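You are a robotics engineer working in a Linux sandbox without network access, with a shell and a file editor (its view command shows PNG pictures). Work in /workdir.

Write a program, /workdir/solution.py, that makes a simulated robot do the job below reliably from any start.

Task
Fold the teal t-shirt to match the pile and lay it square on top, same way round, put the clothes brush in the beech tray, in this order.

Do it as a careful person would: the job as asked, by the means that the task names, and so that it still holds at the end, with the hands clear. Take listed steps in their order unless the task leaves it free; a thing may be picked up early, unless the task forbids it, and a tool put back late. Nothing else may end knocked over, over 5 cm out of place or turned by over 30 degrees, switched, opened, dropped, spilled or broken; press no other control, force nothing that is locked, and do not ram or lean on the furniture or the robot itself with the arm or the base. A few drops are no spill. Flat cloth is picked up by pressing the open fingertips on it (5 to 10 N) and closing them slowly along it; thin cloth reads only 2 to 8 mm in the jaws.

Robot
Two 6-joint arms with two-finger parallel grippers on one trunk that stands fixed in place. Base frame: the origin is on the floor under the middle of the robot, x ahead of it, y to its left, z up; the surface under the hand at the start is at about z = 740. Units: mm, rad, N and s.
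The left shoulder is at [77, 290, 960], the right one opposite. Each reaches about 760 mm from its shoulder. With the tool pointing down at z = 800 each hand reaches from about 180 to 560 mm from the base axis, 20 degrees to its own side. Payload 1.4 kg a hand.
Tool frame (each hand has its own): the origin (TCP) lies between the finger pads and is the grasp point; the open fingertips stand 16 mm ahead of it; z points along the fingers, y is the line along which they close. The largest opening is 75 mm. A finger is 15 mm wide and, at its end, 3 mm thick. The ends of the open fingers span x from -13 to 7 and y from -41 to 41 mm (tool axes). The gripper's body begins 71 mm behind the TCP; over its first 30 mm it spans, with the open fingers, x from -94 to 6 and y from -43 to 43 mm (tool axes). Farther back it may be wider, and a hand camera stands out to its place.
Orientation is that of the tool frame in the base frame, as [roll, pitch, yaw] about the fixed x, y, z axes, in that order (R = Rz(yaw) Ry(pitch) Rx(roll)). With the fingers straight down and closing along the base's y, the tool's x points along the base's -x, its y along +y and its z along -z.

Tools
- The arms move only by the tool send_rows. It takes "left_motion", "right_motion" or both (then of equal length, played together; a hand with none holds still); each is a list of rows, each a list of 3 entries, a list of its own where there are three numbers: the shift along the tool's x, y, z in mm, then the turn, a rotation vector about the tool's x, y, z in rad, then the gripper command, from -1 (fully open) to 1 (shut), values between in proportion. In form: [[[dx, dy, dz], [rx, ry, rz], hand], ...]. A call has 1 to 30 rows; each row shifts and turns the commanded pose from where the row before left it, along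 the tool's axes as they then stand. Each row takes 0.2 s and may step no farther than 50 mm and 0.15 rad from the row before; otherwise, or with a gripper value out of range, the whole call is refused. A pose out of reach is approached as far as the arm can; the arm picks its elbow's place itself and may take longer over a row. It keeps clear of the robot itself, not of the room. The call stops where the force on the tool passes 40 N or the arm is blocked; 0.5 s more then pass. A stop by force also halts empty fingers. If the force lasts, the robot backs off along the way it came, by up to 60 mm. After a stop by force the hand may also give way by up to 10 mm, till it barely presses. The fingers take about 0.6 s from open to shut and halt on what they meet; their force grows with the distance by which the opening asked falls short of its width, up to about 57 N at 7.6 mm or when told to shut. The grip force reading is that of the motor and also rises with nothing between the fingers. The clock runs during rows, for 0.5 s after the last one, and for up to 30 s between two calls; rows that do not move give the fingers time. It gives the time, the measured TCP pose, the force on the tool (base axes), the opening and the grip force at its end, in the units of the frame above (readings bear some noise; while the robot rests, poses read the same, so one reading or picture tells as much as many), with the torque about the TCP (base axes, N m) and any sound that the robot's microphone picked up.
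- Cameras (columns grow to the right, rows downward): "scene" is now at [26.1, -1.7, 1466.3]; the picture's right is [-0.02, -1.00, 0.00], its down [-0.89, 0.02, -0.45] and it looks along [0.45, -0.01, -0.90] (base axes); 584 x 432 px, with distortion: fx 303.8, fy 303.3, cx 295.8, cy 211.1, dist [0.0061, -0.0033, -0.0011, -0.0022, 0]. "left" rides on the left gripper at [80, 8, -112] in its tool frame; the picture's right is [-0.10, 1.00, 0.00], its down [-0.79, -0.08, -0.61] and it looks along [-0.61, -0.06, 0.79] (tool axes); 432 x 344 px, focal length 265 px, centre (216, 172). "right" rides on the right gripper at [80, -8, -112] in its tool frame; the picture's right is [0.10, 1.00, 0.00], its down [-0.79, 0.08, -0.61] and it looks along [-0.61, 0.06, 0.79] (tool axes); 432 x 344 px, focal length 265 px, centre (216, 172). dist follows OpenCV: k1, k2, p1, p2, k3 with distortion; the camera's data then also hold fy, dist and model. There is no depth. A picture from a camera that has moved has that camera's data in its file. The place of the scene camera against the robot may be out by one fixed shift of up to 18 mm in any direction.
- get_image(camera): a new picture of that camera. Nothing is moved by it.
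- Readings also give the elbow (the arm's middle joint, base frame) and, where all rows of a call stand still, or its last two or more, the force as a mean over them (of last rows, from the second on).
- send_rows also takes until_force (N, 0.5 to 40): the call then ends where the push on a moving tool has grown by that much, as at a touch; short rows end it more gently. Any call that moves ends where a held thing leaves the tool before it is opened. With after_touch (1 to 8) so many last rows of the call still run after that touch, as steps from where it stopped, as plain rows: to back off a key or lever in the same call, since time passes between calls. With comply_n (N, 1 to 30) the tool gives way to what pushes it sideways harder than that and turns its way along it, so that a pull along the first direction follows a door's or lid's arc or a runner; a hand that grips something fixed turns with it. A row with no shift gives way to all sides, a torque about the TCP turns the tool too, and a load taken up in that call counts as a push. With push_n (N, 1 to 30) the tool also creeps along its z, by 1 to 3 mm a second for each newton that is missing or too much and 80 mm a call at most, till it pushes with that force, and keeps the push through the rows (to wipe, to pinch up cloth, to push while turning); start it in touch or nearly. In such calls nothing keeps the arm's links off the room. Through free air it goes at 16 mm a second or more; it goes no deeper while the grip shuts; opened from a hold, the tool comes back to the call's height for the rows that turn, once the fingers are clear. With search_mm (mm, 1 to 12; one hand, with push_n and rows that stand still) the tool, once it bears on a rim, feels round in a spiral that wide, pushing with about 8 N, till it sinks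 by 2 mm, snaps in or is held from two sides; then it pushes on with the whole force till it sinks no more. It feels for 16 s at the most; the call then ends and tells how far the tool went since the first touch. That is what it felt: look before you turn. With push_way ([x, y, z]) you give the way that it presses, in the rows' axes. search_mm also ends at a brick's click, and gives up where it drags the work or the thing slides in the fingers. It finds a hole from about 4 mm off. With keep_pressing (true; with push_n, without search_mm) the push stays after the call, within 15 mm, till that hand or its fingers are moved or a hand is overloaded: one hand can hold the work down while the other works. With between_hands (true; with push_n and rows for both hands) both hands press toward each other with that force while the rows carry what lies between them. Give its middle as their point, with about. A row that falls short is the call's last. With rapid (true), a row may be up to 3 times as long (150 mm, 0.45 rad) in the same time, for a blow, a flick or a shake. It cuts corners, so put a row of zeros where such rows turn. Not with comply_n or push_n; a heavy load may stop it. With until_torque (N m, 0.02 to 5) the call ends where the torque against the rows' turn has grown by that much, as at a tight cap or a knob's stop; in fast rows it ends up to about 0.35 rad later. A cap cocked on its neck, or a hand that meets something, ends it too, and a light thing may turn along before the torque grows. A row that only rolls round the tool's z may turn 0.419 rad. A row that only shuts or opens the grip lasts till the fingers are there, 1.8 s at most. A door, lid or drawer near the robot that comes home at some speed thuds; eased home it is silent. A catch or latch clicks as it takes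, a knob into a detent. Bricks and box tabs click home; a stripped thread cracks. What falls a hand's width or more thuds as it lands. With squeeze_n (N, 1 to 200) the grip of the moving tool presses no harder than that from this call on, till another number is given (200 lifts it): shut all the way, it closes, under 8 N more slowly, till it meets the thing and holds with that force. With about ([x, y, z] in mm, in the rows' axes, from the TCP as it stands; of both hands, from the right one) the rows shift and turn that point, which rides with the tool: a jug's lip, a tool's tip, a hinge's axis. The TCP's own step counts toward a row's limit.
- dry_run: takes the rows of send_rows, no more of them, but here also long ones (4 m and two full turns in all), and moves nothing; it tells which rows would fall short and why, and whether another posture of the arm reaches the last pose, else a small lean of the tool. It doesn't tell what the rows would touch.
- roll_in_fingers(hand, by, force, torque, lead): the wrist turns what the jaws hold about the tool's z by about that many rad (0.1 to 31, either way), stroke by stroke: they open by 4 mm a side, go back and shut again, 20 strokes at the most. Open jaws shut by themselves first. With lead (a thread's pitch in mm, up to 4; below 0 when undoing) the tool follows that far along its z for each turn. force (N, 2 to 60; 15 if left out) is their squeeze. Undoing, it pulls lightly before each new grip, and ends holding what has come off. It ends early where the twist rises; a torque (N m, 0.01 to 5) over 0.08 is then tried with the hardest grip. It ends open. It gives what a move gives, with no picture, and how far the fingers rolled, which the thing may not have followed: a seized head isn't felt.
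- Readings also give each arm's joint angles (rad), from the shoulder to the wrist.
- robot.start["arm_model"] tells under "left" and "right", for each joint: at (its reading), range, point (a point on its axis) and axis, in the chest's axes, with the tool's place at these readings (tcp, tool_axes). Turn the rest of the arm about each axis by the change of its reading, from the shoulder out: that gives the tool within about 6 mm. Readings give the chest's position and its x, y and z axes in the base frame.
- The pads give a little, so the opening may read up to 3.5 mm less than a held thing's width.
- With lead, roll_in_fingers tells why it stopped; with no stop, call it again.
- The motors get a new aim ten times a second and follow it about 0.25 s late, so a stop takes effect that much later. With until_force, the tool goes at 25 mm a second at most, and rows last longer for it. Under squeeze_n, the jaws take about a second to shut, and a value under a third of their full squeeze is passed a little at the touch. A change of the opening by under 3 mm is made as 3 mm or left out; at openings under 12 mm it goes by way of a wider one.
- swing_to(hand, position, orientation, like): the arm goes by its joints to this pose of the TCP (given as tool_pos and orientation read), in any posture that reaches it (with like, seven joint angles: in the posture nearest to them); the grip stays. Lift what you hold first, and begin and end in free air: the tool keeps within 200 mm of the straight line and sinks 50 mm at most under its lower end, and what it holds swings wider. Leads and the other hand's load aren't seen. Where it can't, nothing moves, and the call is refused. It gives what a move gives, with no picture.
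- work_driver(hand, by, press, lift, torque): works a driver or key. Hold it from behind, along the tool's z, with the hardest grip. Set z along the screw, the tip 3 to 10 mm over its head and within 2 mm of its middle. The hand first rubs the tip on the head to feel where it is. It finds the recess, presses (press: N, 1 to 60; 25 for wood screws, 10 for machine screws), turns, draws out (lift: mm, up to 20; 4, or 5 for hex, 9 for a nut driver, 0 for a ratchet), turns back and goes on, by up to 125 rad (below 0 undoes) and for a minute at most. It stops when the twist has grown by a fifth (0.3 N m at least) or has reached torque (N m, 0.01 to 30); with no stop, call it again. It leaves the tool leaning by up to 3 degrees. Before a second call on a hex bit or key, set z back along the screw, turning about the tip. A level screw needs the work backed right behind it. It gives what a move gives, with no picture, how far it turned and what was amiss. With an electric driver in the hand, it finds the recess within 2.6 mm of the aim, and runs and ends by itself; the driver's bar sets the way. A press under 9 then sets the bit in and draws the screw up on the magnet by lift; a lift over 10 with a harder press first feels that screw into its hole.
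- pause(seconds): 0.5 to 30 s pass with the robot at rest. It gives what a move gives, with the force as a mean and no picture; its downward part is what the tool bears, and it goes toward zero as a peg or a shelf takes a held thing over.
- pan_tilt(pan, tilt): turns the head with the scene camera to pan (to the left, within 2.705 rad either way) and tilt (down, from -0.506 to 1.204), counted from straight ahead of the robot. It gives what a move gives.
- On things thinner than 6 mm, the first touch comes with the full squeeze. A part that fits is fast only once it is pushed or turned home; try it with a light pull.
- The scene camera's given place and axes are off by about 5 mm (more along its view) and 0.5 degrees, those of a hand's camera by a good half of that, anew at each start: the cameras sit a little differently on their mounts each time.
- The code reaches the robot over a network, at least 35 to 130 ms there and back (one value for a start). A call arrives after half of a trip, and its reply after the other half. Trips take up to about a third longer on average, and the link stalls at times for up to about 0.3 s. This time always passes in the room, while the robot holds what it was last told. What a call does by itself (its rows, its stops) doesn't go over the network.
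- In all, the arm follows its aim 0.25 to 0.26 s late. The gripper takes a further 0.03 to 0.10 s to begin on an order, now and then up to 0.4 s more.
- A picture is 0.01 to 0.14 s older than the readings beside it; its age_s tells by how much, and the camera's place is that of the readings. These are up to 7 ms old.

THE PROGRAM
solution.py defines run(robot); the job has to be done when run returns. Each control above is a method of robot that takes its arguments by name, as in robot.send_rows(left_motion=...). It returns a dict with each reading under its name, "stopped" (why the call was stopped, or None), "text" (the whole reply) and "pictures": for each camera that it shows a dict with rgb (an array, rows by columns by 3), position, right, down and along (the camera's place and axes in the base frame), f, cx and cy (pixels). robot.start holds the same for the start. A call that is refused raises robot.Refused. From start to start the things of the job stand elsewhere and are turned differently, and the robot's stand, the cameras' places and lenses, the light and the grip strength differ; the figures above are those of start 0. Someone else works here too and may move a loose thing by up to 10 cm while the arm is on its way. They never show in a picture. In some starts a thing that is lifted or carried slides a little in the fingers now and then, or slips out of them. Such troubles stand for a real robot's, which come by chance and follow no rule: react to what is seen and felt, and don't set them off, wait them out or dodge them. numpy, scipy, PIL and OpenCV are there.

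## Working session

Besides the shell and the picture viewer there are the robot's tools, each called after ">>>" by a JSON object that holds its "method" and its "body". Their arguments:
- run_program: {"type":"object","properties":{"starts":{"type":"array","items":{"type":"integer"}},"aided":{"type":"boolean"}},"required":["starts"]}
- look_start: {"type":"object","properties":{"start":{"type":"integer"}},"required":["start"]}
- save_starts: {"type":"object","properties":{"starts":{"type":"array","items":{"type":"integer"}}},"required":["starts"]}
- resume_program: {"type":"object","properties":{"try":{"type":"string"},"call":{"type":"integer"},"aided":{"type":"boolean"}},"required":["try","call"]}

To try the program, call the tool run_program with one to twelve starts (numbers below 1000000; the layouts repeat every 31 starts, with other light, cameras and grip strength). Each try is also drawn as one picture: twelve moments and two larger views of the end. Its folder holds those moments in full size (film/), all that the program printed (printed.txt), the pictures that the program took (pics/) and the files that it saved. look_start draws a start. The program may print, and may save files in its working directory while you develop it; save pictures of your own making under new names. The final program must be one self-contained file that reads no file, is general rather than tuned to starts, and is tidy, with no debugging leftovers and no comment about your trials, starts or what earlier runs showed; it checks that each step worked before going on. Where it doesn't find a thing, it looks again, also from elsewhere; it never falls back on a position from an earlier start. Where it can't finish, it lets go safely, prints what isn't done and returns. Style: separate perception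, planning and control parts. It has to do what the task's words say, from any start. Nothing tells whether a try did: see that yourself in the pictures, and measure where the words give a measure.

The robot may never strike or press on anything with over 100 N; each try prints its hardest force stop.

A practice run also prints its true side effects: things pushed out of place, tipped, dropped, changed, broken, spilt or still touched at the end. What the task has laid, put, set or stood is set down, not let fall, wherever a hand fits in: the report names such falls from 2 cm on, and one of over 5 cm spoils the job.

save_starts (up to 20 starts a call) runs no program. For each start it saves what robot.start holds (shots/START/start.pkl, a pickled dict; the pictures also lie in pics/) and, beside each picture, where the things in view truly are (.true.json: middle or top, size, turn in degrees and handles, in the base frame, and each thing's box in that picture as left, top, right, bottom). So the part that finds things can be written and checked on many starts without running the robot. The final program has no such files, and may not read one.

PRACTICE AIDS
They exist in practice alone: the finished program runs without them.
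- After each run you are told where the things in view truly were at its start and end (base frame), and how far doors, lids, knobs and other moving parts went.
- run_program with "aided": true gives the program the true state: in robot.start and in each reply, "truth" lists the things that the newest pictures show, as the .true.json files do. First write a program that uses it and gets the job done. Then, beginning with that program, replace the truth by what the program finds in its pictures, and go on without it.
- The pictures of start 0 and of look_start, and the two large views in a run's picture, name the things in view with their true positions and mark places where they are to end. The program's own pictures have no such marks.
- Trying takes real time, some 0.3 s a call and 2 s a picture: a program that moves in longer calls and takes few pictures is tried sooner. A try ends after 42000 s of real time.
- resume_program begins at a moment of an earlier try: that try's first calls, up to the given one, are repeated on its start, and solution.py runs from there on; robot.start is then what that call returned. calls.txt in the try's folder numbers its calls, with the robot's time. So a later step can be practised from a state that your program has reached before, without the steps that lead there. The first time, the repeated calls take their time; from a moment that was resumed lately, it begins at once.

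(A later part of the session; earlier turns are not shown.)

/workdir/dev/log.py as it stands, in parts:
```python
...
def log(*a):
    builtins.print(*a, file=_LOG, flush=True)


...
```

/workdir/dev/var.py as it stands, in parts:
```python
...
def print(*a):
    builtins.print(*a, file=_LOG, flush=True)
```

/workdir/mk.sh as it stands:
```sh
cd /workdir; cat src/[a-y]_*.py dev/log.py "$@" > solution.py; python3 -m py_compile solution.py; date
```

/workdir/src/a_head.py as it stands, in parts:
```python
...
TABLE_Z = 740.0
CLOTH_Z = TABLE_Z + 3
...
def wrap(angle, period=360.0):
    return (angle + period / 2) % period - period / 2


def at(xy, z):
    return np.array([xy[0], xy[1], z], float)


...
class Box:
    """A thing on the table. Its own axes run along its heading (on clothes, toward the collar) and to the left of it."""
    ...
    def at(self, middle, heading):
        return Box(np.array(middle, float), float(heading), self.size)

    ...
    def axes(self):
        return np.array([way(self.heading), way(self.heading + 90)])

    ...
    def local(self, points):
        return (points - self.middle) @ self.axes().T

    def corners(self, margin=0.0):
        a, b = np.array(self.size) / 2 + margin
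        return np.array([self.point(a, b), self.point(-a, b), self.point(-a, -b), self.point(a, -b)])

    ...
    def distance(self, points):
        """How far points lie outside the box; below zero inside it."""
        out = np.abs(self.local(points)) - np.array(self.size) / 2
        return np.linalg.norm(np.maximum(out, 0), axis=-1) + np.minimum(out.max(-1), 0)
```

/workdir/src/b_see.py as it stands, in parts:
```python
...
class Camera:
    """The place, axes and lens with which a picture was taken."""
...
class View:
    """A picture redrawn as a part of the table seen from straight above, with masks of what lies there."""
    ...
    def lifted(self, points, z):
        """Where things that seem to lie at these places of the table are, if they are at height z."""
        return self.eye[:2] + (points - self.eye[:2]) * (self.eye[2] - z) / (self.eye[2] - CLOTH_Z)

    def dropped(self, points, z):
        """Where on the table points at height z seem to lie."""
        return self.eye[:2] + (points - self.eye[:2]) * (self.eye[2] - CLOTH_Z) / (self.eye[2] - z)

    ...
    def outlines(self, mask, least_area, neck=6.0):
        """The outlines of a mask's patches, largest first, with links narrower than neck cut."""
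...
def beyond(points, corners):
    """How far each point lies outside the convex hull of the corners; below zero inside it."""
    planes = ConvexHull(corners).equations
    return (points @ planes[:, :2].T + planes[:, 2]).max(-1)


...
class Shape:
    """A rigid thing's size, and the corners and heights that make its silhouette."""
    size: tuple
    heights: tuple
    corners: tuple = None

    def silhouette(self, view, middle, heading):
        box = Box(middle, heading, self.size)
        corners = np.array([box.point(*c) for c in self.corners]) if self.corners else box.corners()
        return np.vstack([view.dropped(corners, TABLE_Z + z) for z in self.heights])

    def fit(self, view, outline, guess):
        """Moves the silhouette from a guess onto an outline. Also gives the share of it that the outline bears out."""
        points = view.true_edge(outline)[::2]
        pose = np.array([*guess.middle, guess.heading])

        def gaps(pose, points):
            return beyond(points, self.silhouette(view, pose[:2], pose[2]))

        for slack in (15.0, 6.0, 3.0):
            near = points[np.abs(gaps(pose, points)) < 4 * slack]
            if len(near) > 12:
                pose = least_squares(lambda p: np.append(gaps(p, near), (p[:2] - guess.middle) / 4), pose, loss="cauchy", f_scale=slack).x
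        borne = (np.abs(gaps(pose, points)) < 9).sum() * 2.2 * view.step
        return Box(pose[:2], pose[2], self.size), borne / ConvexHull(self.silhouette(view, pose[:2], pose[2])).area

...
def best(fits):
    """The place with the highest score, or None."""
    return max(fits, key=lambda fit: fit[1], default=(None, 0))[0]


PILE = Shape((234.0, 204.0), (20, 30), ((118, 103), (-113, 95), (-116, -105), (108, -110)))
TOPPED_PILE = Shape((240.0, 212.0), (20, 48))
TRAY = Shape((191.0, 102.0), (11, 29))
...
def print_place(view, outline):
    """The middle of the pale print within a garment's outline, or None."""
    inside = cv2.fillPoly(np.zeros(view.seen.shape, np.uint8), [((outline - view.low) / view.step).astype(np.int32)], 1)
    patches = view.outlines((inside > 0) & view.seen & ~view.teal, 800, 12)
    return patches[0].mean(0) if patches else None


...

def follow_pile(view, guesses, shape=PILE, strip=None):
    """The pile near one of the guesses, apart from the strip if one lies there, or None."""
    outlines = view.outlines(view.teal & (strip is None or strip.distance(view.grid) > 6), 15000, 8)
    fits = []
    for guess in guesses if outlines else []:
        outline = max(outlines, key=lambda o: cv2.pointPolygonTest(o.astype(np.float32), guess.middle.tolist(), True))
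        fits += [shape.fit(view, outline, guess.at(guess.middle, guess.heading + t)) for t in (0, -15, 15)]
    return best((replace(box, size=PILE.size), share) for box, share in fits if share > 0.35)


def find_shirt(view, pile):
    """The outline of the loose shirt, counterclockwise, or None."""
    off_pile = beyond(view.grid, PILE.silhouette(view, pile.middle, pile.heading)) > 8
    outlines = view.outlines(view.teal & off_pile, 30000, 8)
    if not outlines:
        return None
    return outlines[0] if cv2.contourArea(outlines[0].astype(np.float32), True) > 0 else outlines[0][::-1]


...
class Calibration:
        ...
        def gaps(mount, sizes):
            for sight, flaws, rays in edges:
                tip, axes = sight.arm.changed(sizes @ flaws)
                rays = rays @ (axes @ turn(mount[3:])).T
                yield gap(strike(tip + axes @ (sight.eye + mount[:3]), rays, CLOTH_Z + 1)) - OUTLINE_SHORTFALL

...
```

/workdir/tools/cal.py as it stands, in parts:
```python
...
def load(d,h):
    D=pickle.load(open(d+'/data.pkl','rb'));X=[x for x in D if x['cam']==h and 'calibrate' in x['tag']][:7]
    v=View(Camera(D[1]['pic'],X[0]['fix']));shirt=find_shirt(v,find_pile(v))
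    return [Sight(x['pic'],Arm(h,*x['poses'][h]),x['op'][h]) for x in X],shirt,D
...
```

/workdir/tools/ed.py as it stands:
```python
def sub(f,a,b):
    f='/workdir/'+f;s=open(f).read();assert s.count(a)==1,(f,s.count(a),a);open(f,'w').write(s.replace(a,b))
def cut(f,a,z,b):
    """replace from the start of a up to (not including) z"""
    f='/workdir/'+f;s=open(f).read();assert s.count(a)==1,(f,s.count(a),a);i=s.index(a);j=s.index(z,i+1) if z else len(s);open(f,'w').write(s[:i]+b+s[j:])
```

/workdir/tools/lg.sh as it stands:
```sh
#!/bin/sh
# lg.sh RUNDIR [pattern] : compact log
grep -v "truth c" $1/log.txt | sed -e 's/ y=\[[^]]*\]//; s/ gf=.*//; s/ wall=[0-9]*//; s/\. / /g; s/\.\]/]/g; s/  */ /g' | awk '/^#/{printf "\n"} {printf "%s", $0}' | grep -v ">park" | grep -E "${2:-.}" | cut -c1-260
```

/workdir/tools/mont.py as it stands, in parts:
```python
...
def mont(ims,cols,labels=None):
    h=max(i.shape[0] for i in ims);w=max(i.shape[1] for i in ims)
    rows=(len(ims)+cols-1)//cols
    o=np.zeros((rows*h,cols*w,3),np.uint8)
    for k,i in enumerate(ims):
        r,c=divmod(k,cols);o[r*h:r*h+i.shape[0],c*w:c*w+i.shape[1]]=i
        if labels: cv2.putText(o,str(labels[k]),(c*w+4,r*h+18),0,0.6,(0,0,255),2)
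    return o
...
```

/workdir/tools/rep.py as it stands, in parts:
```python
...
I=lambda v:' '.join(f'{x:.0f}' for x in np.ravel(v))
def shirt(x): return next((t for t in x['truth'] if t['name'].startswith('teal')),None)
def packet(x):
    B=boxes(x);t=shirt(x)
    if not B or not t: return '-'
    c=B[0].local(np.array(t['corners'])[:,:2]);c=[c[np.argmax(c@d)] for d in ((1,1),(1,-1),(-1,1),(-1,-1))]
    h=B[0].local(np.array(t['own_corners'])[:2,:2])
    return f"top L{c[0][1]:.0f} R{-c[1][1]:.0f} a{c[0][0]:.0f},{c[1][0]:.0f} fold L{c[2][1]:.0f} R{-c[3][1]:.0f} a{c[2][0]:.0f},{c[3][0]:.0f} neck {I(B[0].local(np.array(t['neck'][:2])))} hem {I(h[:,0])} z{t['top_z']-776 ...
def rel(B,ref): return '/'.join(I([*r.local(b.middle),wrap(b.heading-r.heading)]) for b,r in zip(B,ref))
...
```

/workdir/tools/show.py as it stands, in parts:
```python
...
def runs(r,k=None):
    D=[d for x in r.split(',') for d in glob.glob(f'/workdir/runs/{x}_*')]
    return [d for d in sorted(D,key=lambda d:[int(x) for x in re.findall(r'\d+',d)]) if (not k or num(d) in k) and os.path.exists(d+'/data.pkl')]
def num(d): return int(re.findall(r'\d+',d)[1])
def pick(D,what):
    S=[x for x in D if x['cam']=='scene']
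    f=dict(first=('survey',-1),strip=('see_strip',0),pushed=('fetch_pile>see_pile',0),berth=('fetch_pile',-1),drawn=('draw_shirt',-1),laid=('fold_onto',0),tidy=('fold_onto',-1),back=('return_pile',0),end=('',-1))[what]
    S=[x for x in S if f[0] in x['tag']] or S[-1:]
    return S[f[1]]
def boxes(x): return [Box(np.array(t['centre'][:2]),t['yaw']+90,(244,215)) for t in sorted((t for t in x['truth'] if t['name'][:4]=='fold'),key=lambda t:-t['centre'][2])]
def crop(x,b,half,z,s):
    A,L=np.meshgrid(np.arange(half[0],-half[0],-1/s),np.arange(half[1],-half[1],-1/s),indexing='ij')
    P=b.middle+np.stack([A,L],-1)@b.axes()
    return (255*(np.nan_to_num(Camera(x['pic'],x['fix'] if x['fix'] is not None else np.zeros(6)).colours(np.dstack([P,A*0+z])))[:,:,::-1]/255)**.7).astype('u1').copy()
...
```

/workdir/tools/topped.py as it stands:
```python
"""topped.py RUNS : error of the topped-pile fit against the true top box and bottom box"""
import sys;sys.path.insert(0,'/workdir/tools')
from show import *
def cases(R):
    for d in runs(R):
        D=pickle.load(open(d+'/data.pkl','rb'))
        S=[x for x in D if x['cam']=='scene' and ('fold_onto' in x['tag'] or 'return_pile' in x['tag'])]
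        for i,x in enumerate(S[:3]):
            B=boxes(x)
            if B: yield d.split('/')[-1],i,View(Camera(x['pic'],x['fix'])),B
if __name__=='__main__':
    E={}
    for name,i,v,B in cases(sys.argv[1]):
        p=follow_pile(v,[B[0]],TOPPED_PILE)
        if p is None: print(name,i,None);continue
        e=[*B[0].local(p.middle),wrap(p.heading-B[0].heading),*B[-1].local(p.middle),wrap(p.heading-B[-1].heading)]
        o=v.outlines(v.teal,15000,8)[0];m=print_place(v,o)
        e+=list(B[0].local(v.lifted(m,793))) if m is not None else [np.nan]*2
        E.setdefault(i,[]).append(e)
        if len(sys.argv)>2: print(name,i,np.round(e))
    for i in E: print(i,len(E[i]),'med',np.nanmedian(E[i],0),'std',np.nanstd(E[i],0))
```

```bash
cd /workdir && cat > /tmp/t.py <<'E'
import sys;sys.path.insert(0,'/workdir/tools')
from topped import *
C=[c for c in cases('041') if not (c[0] in('041_start19','041_start3','041_start12') and c[1]>0)]
for size,h in [((240,212),(20,48)),((234,206),(30,56)),((234,206),(35,62)),((230,200),(30,66)),((236,210),(45,60))]:
    S=Shape(size,h);E={}
    for name,i,v,B in C:
        o=v.outlines(v.teal,15000,8)[0]
        p,sh=S.fit(v,o,B[0])
        E.setdefault(i,[]).append([*B[0].local(p.middle),wrap(p.heading-B[0].heading),100*sh,beyond(o,S.silhouette(v,p.middle,p.heading)).max()])
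    print(size,h)
    for i in E: print('  ',i,np.mean(E[i],0),np.std(E[i],0))
E
OMP_NUM_THREADS=1 python3 /tmp/t.py
```

```text
(240, 212) (20, 48)
   0 [ -2.2 -13.4  -0.5  85.3  22.8] [5.  6.8 1.4 5.6 8.9]
   1 [ 2.  -0.6  1.3 70.6 14.9] [5.2 5.2 4.2 5.  6.9]
   2 [ 2.5 -5.8  1.7 71.2 15.8] [6.1 3.4 4.3 3.8 5.3]
(234, 206) (30, 56)
   0 [ -1.7 -10.7  -1.   81.5  27.6] [4.8 6.8 1.3 5.5 9. ]
   1 [-1.6  3.2  2.7 76.3 17.7] [2.9 5.1 3.5 7.2 8.3]
   2 [-0.4 -1.3  2.4 74.  19.3] [3.3 2.8 4.2 5.5 6.3]
(234, 206) (35, 62)
   0 [-0.7 -6.3 -0.7 83.9 24.8] [4.7 6.6 1.4 5.6 8.9]
   1 [-4.2  3.4  1.  71.6 16.5] [4.3 4.7 4.4 6.2 7.8]
   2 [-4.7  0.8  1.7 70.5 17.6] [5.1 3.1 4.4 6.2 5.6]
(230, 200) (30, 66)
   0 [-0.5 -6.4 -1.1 82.7 26.4] [4.6 6.5 1.3 5.9 8.9]
   1 [-4.7  3.4  1.  70.5 20.4] [4.  5.  4.5 8.  7.8]
   2 [-5.2  1.8  2.9 71.1 19.5] [4.6 2.3 4.1 4.3 6. ]
(236, 210) (45, 60)
   0 [-0.7 -5.8 -0.6 82.2 26.2] [4.7 6.7 1.5 5.9 9.1]
   1 [-4.9  3.7  2.  76.6 13.4] [2.9 5.1 3.7 5.7 7.6]
   2 [-3.9  1.9  1.7 74.3 18. ] [3.1 3.  4.4 5.2 5.6]
```

```bash
cd /workdir && cat > tools/topfit.py <<'E'
import sys;sys.path.insert(0,'/workdir/tools')
from topped import *
ims=[];names=[]
for d in runs(sys.argv[1],[int(k) for k in sys.argv[2:]]):
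    D=pickle.load(open(d+'/data.pkl','rb'));col=[]
    for w in('laid','back','end'):
        x=pick(D,w);B=boxes(x)
        if not B: B=B0
        B0=B
        v=View(Camera(x['pic'],x['fix']));S=TOPPED_PILE
        o=v.outlines(v.teal,15000,8)[0];p,sh=S.fit(v,o,B[0])
        c=Box(v.dropped(B[0].middle,780),0,0);s=.7
        im=crop(x,c,(190,190),CLOTH_Z,s);P=lambda q:np.round((190-c.local(q))*s)[:,::-1].astype('i4')
        cv2.polylines(im,[P(o)],True,(0,255,255));cv2.polylines(im,[cv2.convexHull(P(S.silhouette(v,p.middle,p.heading)))],True,(255,0,255))
        cv2.polylines(im,[P(v.dropped(B[0].corners(),781))],True,(0,0,255))
        col.append(im)
    ims.append(np.vstack(col));names.append(num(d))
cv2.imwrite('/workdir/v/a.png',mont(ims,6,names))
E
python3 - <<'E'
import sys;sys.path.insert(0,'/workdir/tools')
from ed import *
sub('src/b_see.py','Shape((240.0, 212.0), (20, 48))','Shape((236.0, 210.0), (32, 57))')
E
sh mk.sh; python3 tools/topfit.py 041 1 2 6 11 15 17
```

```text
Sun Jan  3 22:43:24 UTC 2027
```

View /workdir/v/a.png

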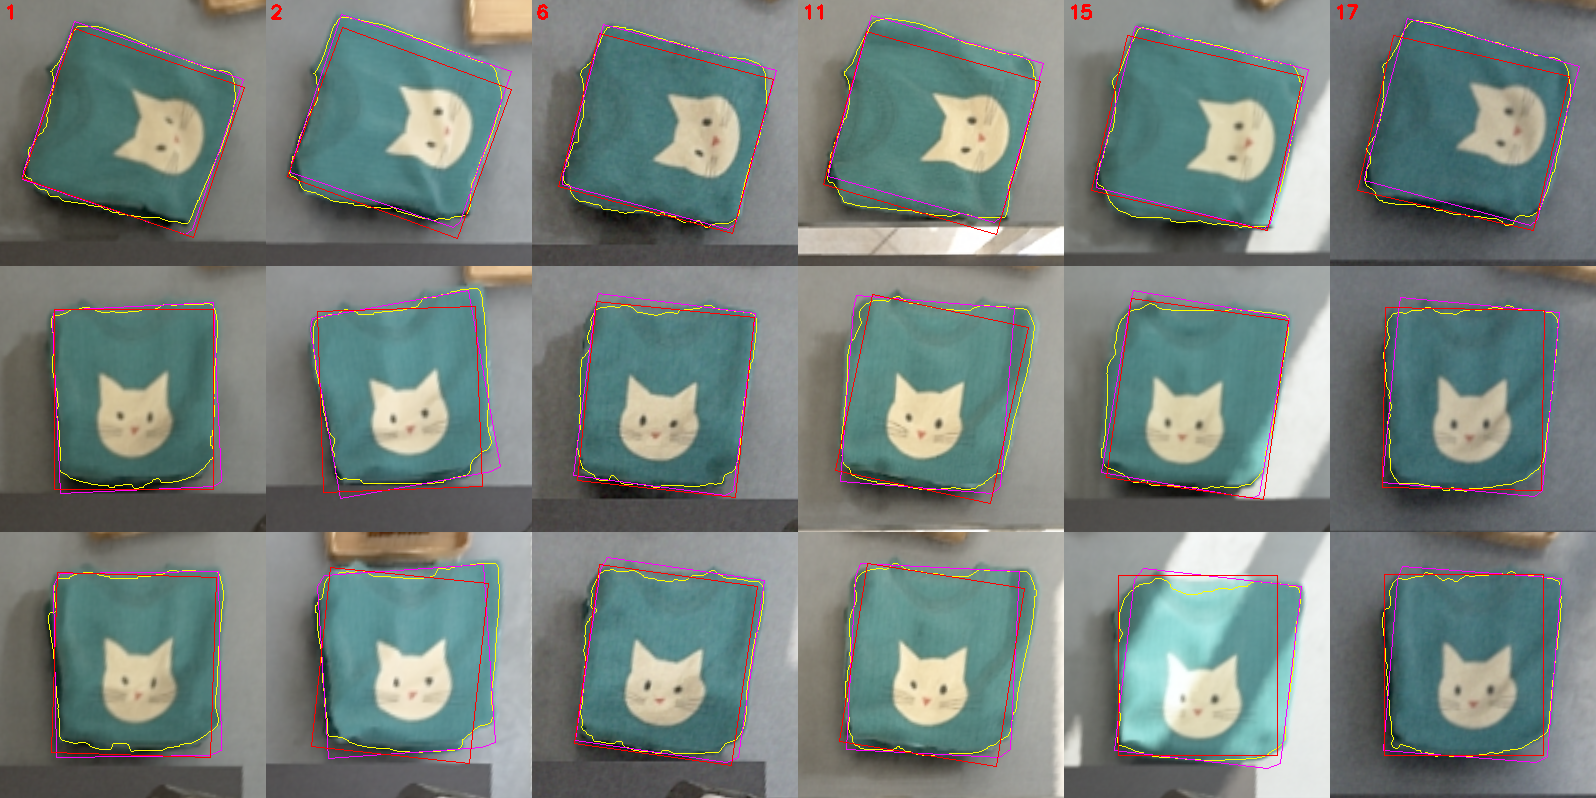

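```bash
cd /workdir && python3 - <<'E'
import sys;sys.path.insert(0,'/workdir/tools')
from ed import *
sub('src/b_see.py','''    """A rigid thing's size, and the corners and heights that make its silhouette."""
    size: tuple
    heights: tuple
    corners: tuple = None
''','''    """A thing's size, the corners and heights that make its silhouette, and how far its edge may stray from that."""
    size: tuple
    heights: tuple
    corners: tuple = None
    stray: float = 3.0
''')
sub('src/b_see.py','for slack in (15.0, 6.0, 3.0):','for slack in np.maximum((15.0, 6.0, 3.0), self.stray):')
sub('src/b_see.py','(np.abs(gaps(pose, points)) < 9)','(np.abs(gaps(pose, points)) < 6 + self.stray)')
E
sh mk.sh; cat > /tmp/t.py <<'E'
import sys;sys.path.insert(0,'/workdir/tools')
from topped import *
C=[c for c in cases('041') if not (c[0] in('041_start19','041_start3','041_start12') and c[1]>0)]
T=lambda a,b,c,d:((a,c),(-b,d),(-b,-d),(a,-c))
for cs,h,st in [(None,(32,57),12),(T(114,114,112,102),(32,57),12),(T(114,114,112,102),(32,57),20),(T(114,116,112,102),(38,57),12),(T(114,116,110,100),(30,62),12)]:
    S=Shape((236,210),h,cs,st);E={}
    for name,i,v,B in C:
        o=v.outlines(v.teal,15000,8)[0]
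        p,sh=S.fit(v,o,B[0])
        E.setdefault(i,[]).append([*B[0].local(p.middle),wrap(p.heading-B[0].heading),100*sh,beyond(o,S.silhouette(v,p.middle,p.heading)).max()])
    print(cs,h,st)
    for i in E: print('  ',i,np.mean(E[i],0),np.std(E[i],0))
E
OMP_NUM_THREADS=1 python3 /tmp/t.py
```

```text
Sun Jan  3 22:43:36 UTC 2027
None (32, 57) 12
   0 [ -0.4  -4.7   0.9 101.   17.9] [4.7 5.1 1.4 3.4 7. ]
   1 [-2.7  1.6  1.7 96.6 10.3] [3.2 4.7 2.3 5.1 4.2]
   2 [-2.3 -1.5  2.8 98.6 11.7] [3.9 3.4 2.2 1.6 3.4]
((114, 112), (-114, 102), (-114, -102), (114, -112)) (32, 57) 12
   0 [ -0.9  -3.9   1.2 103.5  16.7] [4.8 4.9 1.5 2.6 4.5]
   1 [-2.5  1.6  2.3 98.6  8.1] [3.8 4.8 1.7 4.7 1.6]
   2 [ -2.2  -1.5   3.2 101.8   7.2] [3.9 3.5 1.9 1.8 3. ]
((114, 112), (-114, 102), (-114, -102), (114, -112)) (32, 57) 20
   0 [ -0.7  -3.6   1.4 104.3  16.2] [4.7 4.7 1.5 1.7 4. ]
   1 [-2.4  1.7  2.2 99.2  8.1] [3.9 4.7 1.7 4.4 1.6]
   2 [ -2.2  -1.5   3.2 102.6   7.1] [4.  3.4 1.9 1.8 2.9]
((114, 112), (-116, 102), (-116, -102), (114, -112)) (38, 57) 12
   0 [  0.1  -2.9   1.1 103.   16.3] [4.7 4.9 1.5 3.  5.3]
   1 [-2.4  1.9  2.2 98.5  8.1] [3.7 4.6 1.7 4.7 1.8]
   2 [ -2.3  -0.5   3.1 101.8   7.9] [3.9 3.5 1.9 1.7 2.8]
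((114, 110), (-116, 100), (-116, -100), (114, -110)) (30, 62) 12
   0 [  0.8  -2.4   1.2 102.8  15.1] [4.6 4.8 1.5 2.6 5. ]
   1 [-3.2  2.4  1.9 97.4  6.9] [3.4 4.7 2.  5.  2.9]
   2 [-3.  -0.3  3.1 99.9  5.9] [3.9 3.5 2.  1.8 2.7]
```

```bash
cd /workdir && python3 - <<'E'
import sys;sys.path.insert(0,'/workdir/tools')
from ed import *
sub('src/b_see.py','Shape((236.0, 210.0), (32, 57))','Shape(PILE.size, (30, 60), ((114, 110), (-116, 100), (-116, -100), (114, -110)), 12.0)')
cut('src/b_see.py','def follow_pile','def find_shirt','''def follow_pile(view, guesses, shape=PILE, strip=None):
    """The pile near one of the guesses (the likeliest first), apart from the strip if one lies there, or None."""
    outlines = view.outlines(view.teal & (strip is None or strip.distance(view.grid) > 6), 15000, 8)
    fits = []
    for rank, guess in enumerate(guesses if outlines else []):
        outline = max(outlines, key=lambda o: cv2.pointPolygonTest(o.astype(np.float32), guess.middle.tolist(), True))
        mark = print_place(view, outline)
        for box, share in (shape.fit(view, outline, guess.at(guess.middle, guess.heading + t)) for t in (0, -15, 15)):
            behind = 0.0 if mark is None else -box.local(view.lifted(mark, TABLE_Z + max(shape.heights)))[0]
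            if share > 0.35:
                fits.append((box, min(share, 1.0) + min(behind, 45) / 200 - rank / 50))  # the outline alone is nearly square
    return best(fits)


''')
E
sh mk.sh; python3 tools/topfit.py 041 3 8 9 10 12 19
```

```text
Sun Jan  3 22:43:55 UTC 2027
```

View /workdir/v/a.png

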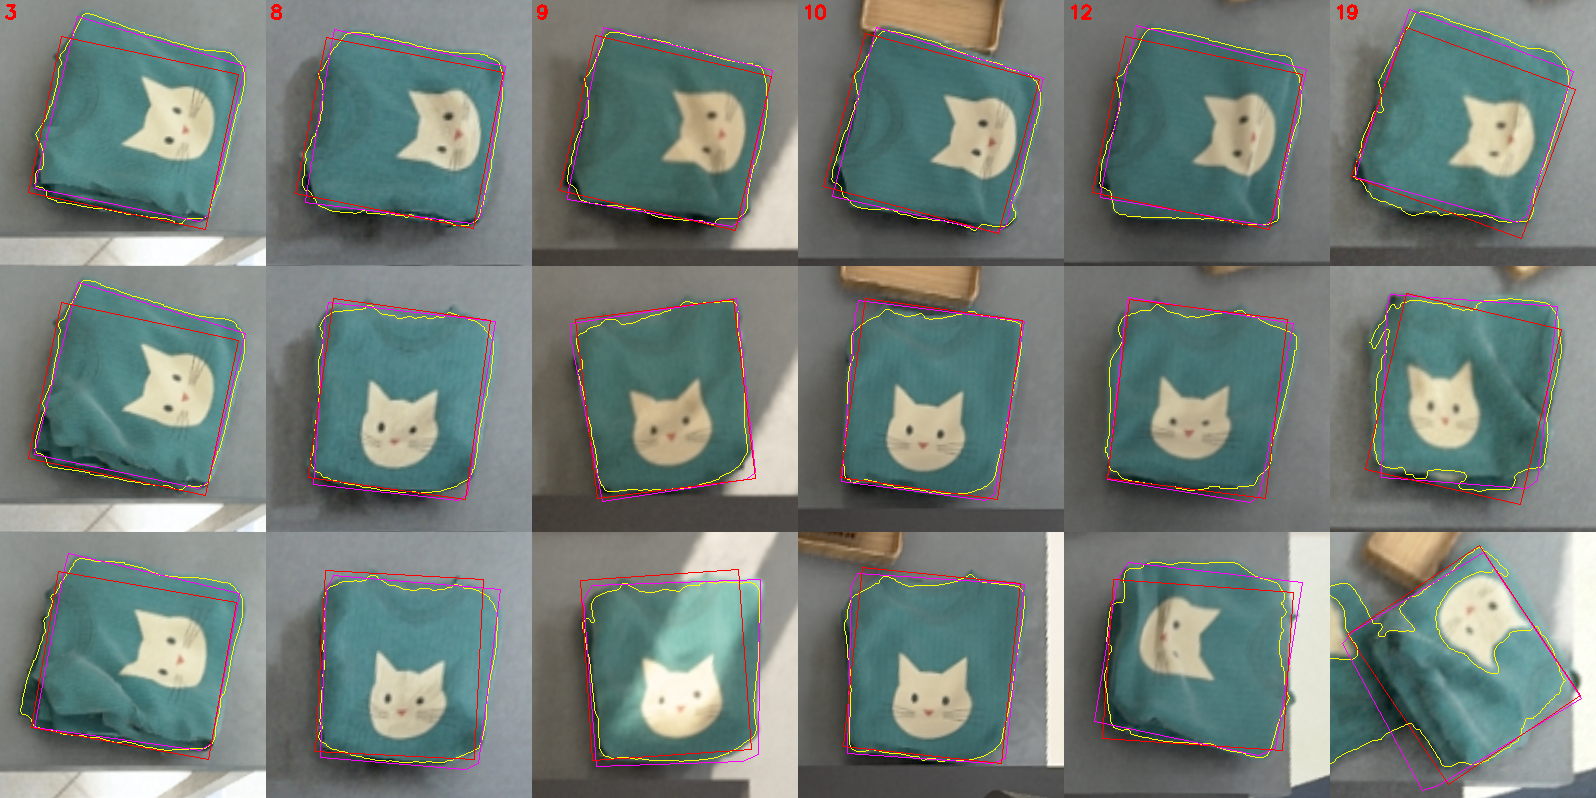

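```bash
cd /workdir && python3 - <<'E'
import sys;sys.path.insert(0,'/workdir/tools')
from rep import *
for d in runs('041'):
    D=pickle.load(open(d+'/data.pkl','rb'));x=pick(D,'laid');print(num(d),packet(x),'centre',I(boxes(x)[0].local(np.array(shirt(x)['centre'][:2]))))
E
sh tools/lg.sh runs/041_start2 "fold_onto"; sh tools/lg.sh runs/041_start9 "fold_onto"
```

```text
1 top L113 R101 a112,121 fold L105 R91 a-107,-104 neck 123 12 hem 102 102 z39 centre 3 2
2 top L127 R102 a95,130 fold L87 R103 a-118,-88 neck 120 18 hem 98 109 z37 centre 2 -0
3 top L99 R138 a108,97 fold L105 R94 a-112,-112 neck 118 -23 hem 94 88 z36 centre -7 -6
6 top L121 R104 a101,108 fold L103 R99 a-115,-96 neck 115 14 hem 90 105 z46 centre -5 6
8 top L130 R118 a92,98 fold L106 R94 a-118,-109 neck 113 3 hem 92 95 z39 centre -7 5
9 top L122 R105 a87,103 fold L101 R82 a-120,-108 neck 108 16 hem 89 95 z42 centre -11 7
10 top L131 R101 a83,101 fold L103 R87 a-125,-109 neck 106 15 hem 92 103 z39 centre -14 10
11 top L130 R116 a88,108 fold L96 R111 a-125,-96 neck 117 14 hem 95 103 z36 centre -6 2
12 top L133 R121 a89,95 fold L106 R98 a-123,-97 neck 108 14 hem 87 88 z49 centre -11 8
15 top L129 R104 a89,106 fold L111 R95 a-122,-103 neck 114 18 hem 100 97 z37 centre -7 10
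17 top L116 R124 a98,104 fold L91 R98 a-118,-101 neck 116 -3 hem 94 87 z41 centre -9 -2
19 top L130 R124 a89,115 fold L95 R123 a-116,-90 neck 119 26 hem 102 104 z37 centre 0 -3
#80 fold_onto_pile>take_cloth>pinch t=155.7  l tip=[357 214 768] err=[-3 1 -2] rot=1 z=[ 0.63 -0.19 -0.75] F=[-2 -0 2] op=42.6 r tip=[522 177 772] err=[1 2 2] rot=1 z=[ 0.69 0.19 -0.69] F=[-6 -8 1] op=43.0
#81 fold_onto_pile>take_cloth>pinch t=160.2  l tip=[358 212 743] err=[-4 0 -4] rot=1 z=[ 0.64 -0.2 -0.75] F=[ 2 -1 0] op=4.6 r tip=[524 180 752] err=[4 6 5] rot=1 z=[ 0.7 0.19 -0.69] F=[-2 -3 5] op=3.0 PINCH left [355 214] 4.6
#82 pic left fold_onto_pile>take_cloth PINCH right [516 174] 3.0
#83 pic right fold_onto_pile>take_cloth
#84 fold_onto_pile>carry_cloth t=162.5  l tip=[357 212 768] err=[ 1 -1 3] rot=1 z=[ 0.64 -0.19 -0.74] F=[ 1 -0 -2] op=4.6 r tip=[523 176 768] err=[-1 6 3] rot=1 z=[ 0.7 0.18 -0.69] F=[ 4 6 -1] op=3.0 !! strain fold_onto_pile>carry_cloth 0.11 {} {'left': [239.0
#85 fold_onto_pile>carry_cloth t=169.1  l tip=[293 -47 888] err=[ 54 201 88] rot=47 z=[ 0.48 -0.23 -0.85] F=[ 3 -3 0] op=4.6 r tip=[452 -93 880] err=[ 46 202 80] rot=14 z=[ 0.58 0.29 -0.76] F=[3 1 0] op=3.0
#86 fold_onto_pile>carry_cloth t=174.1  l tip=[ 251 -251 813] err=[12 -2 13] rot=11 z=[-0.14 -0.36 -0.92] F=[-1 5 3] op=4.5 r tip=[ 398 -288 799] err=[-8 7 -1] rot=3 z=[ 0.36 0.35 -0.86] F=[-2 0 3] op=3.0 !! strain fold_onto_pile>carry_cloth 0.09 {} {'left': [
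#87 fold_onto_pile>carry_cloth t=180.2  l tip=[ 221 -222 876] err=[-4 2 3] rot=3 z=[ 0.39 -0.2 -0.9 ] F=[-2 8 -1] op=32.2 r tip=[ 434 -281 877] err=[4 1 4] rot=2 z=[ 0.59 0.06 -0.8 ] F=[ 2 -1 0] op=31.8
#89 pic scene fold_onto_pile>see_pile truth folded [335.0, -184.0, 771.0] 70.0 truth folded [341.0, -164.0, 750.0] 73.0 SEEN pile Box(np.array([352., -184]), 71.7, (234, 204))
#81 fold_onto_pile>take_cloth>pinch t=153.5  l tip=[359 214 768] err=[-3 1 -2] rot=1 z=[ 0.68 -0.2 -0.71] F=[ 0 -0 3] op=42.3 r tip=[518 178 775] err=[-1 3 5] rot=3 z=[ 0.7 0.2 -0.68] F=[-7 -8 2] op=43.4
#82 fold_onto_pile>take_cloth>pinch t=158.3  l tip=[359 213 743] err=[-5 1 -4] rot=1 z=[ 0.67 -0.2 -0.71] F=[ 2 0 -3] op=3.6 r tip=[525 179 754] err=[4 5 7] rot=3 z=[ 0.71 0.19 -0.67] F=[-0 -1 6] op=2.7 PINCH left [357 214] 3.6
#83 pic left fold_onto_pile>take_cloth PINCH right [515 175] 2.7
#84 pic right fold_onto_pile>take_cloth
#85 fold_onto_pile>carry_cloth t=160.4  l tip=[357 212 767] err=[ 1 -0 2] rot=1 z=[ 0.67 -0.2 -0.72] F=[ 2 -1 -4] op=3.6 r tip=[521 173 760] err=[-3 3 -5] rot=2 z=[ 0.71 0.18 -0.68] F=[ 2 5 -1] op=2.7 !! strain fold_onto_pile>carry_cloth 0.1 {} {'left': [241.0
#86 fold_onto_pile>carry_cloth t=168.2  l tip=[306 1 877] err=[ 64 247 77] rot=59 z=[ 0.47 -0.15 -0.87] F=[-2 3 -1] op=3.4 r tip=[466 -40 878] err=[ 57 247 78] rot=38 z=[ 0.53 0.29 -0.8 ] F=[-3 -1 -0] op=2.7
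#87 fold_onto_pile>carry_cloth t=173.8  l tip=[ 268 -152 888] err=[27 93 88] rot=57 z=[ 0.54 -0.05 -0.84] F=[-1 8 -1] op=3.2 r tip=[ 426 -193 879] err=[17 95 79] rot=45 z=[ 0.5 0.19 -0.84] F=[-0 1 -1] op=2.7
#88 fold_onto_pile>carry_cloth t=179.4  l tip=[ 253 -246 808] err=[12 -1 8] rot=7 z=[-0.05 -0.3 -0.95] F=[ 2 -1 4] op=3.1 r tip=[ 402 -285 794] err=[-7 3 -6] rot=2 z=[ 0.75 0.59 -0.32] F=[-0 -0 2] op=2.6 !! strain fold_onto_pile>carry_cloth 0.09 {} {'left': [2
#89 fold_onto_pile>carry_cloth t=183.3  l tip=[ 223 -223 877] err=[-3 -1 4] rot=2 z=[ 0.42 -0.18 -0.89] F=[ 1 -3 1] op=32.1 r tip=[ 435 -273 877] err=[2 1 4] rot=1 z=[ 0.6 0.1 -0.79] F=[ 3 -0 1] op=32.1
#91 pic scene fold_onto_pile>see_pile truth folded [343.0, -165.0, 771.0] 77.0 truth folded [343.0, -159.0, 750.0] 74.0 SEEN pile Box(np.array([347., -172]), 76.6, (234, 204))
```

```bash
cd /workdir && cat > tools/flip.py <<'E'
"""flip.py RUN: fingertips at the middle pinch and at the end of the flip (pile axes), tool z at the end, the packet as laid"""
import sys;sys.path.insert(0,'/workdir/tools')
from rep import *
for d in runs(sys.argv[1],[int(k) for k in sys.argv[2:]]):
    D=pickle.load(open(d+'/data.pkl','rb'));L=open(d+'/log.txt').read().split('\n#')
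    B=boxes(pick(D,'berth'))[0]
    g=lambda blk:[(np.array(p.split(),float),np.array(z.split(),float),np.array(y.split(),float)) for p,z,y in re.findall(r'tip=\[(.*?)\] .* z=\[(.*?)\] y=\[(.*?)\]',blk)]
    P=[b for b in L if 'fold_onto_pile>take_cloth>pinch' in b.split('\n')[0]];C=[b for b in L if 'fold_onto_pile>carry' in b.split('\n')[0]]
    if len(C)<3: continue
    x=pick(D,'laid');t=shirt(x);c=B.local(np.array(t['corners'])[:,:2]);c=[c[np.argmax(c@e)] for e in ((1,1),(1,-1),(-1,1),(-1,-1))]
    print(num(d),'x',I(B.middle[0]),'pinch',' / '.join(I(B.local(p[:2])) for p,z,y in g(P[-1])),'end',' / '.join(I([*B.local(p[:2]),p[2]-776])+' z '+I(100*B.axes()@z[:2]) for p,z,y in g(C[-2])),'| top',I(c[0]),'/',I(c[1]),'fold',I(c[2]),'/',I(c[3]),'neck',I(B.local(np.array(t['neck'][:2]))),'drag',rel(boxes(x)[:1],[B]))
E
python3 tools/flip.py 041
```

```text
1 x 339 pinch 374 77 / 391 -90 end -102 77 27 z -31 -0 / -105 -85 23 z 73 -60 | top 107 107 / 100 -107 fold -113 115 / -123 -81 neck 110 6 drag -13 3 -4
2 x 343 pinch 374 78 / 383 -91 end -101 70 37 z -38 5 / -101 -82 23 z 43 -26 | top 92 121 / 103 -110 fold -124 103 / -114 -89 neck 106 10 drag -16 4 -6
3 x 364 pinch 371 84 / 377 -85 end -99 73 32 z -62 -2 / -104 -87 24 z 43 -50 | top 108 99 / 97 -138 fold -112 105 / -112 -94 neck 118 -23 drag 0 0 0
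6 x 337 pinch 377 65 / 383 -102 end -99 76 27 z -41 0 / -102 -83 21 z 74 -60 | top 103 120 / 106 -106 fold -114 105 / -97 -97 neck 115 12 drag 0 0 -1
8 x 362 pinch 377 78 / 381 -98 end -102 79 33 z -61 0 / -103 -87 23 z 36 -61 | top 92 130 / 98 -118 fold -118 106 / -109 -94 neck 113 3 drag 0 0 0
9 x 343 pinch 372 69 / 376 -100 end -99 69 32 z -30 -2 / -104 -84 18 z 74 -60 | top 87 122 / 103 -105 fold -120 101 / -108 -82 neck 108 16 drag 0 0 0
10 x 351 pinch 367 87 / 383 -77 end -105 72 29 z -33 -1 / -103 -80 23 z 35 -25 | top 83 131 / 101 -101 fold -125 103 / -109 -87 neck 106 15 drag 0 0 0
11 x 356 pinch 371 76 / 375 -102 end -101 76 30 z -36 1 / -104 -92 22 z 48 -62 | top 88 127 / 91 -120 fold -127 108 / -113 -101 neck 109 9 drag -9 3 -4
12 x 358 pinch 372 80 / 376 -95 end -99 75 33 z -27 -6 / -104 -89 22 z 54 -56 | top 89 133 / 95 -121 fold -123 106 / -97 -98 neck 108 14 drag 0 0 0
15 x 344 pinch 372 74 / 376 -100 end -97 81 29 z -38 7 / -102 -83 22 z 63 -61 | top 89 129 / 106 -104 fold -122 111 / -103 -95 neck 114 18 drag 0 0 0
17 x 358 pinch 372 87 / 379 -82 end -101 72 31 z -66 -2 / -98 -86 23 z 38 -59 | top 98 116 / 104 -124 fold -118 91 / -101 -98 neck 116 -3 drag 0 0 0
19 x 348 pinch 374 78 / 378 -109 end -99 85 27 z -45 2 / -106 -94 24 z 49 -54 | top 89 124 / 85 -131 fold -119 114 / -119 -106 neck 107 17 drag -15 6 -7
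```

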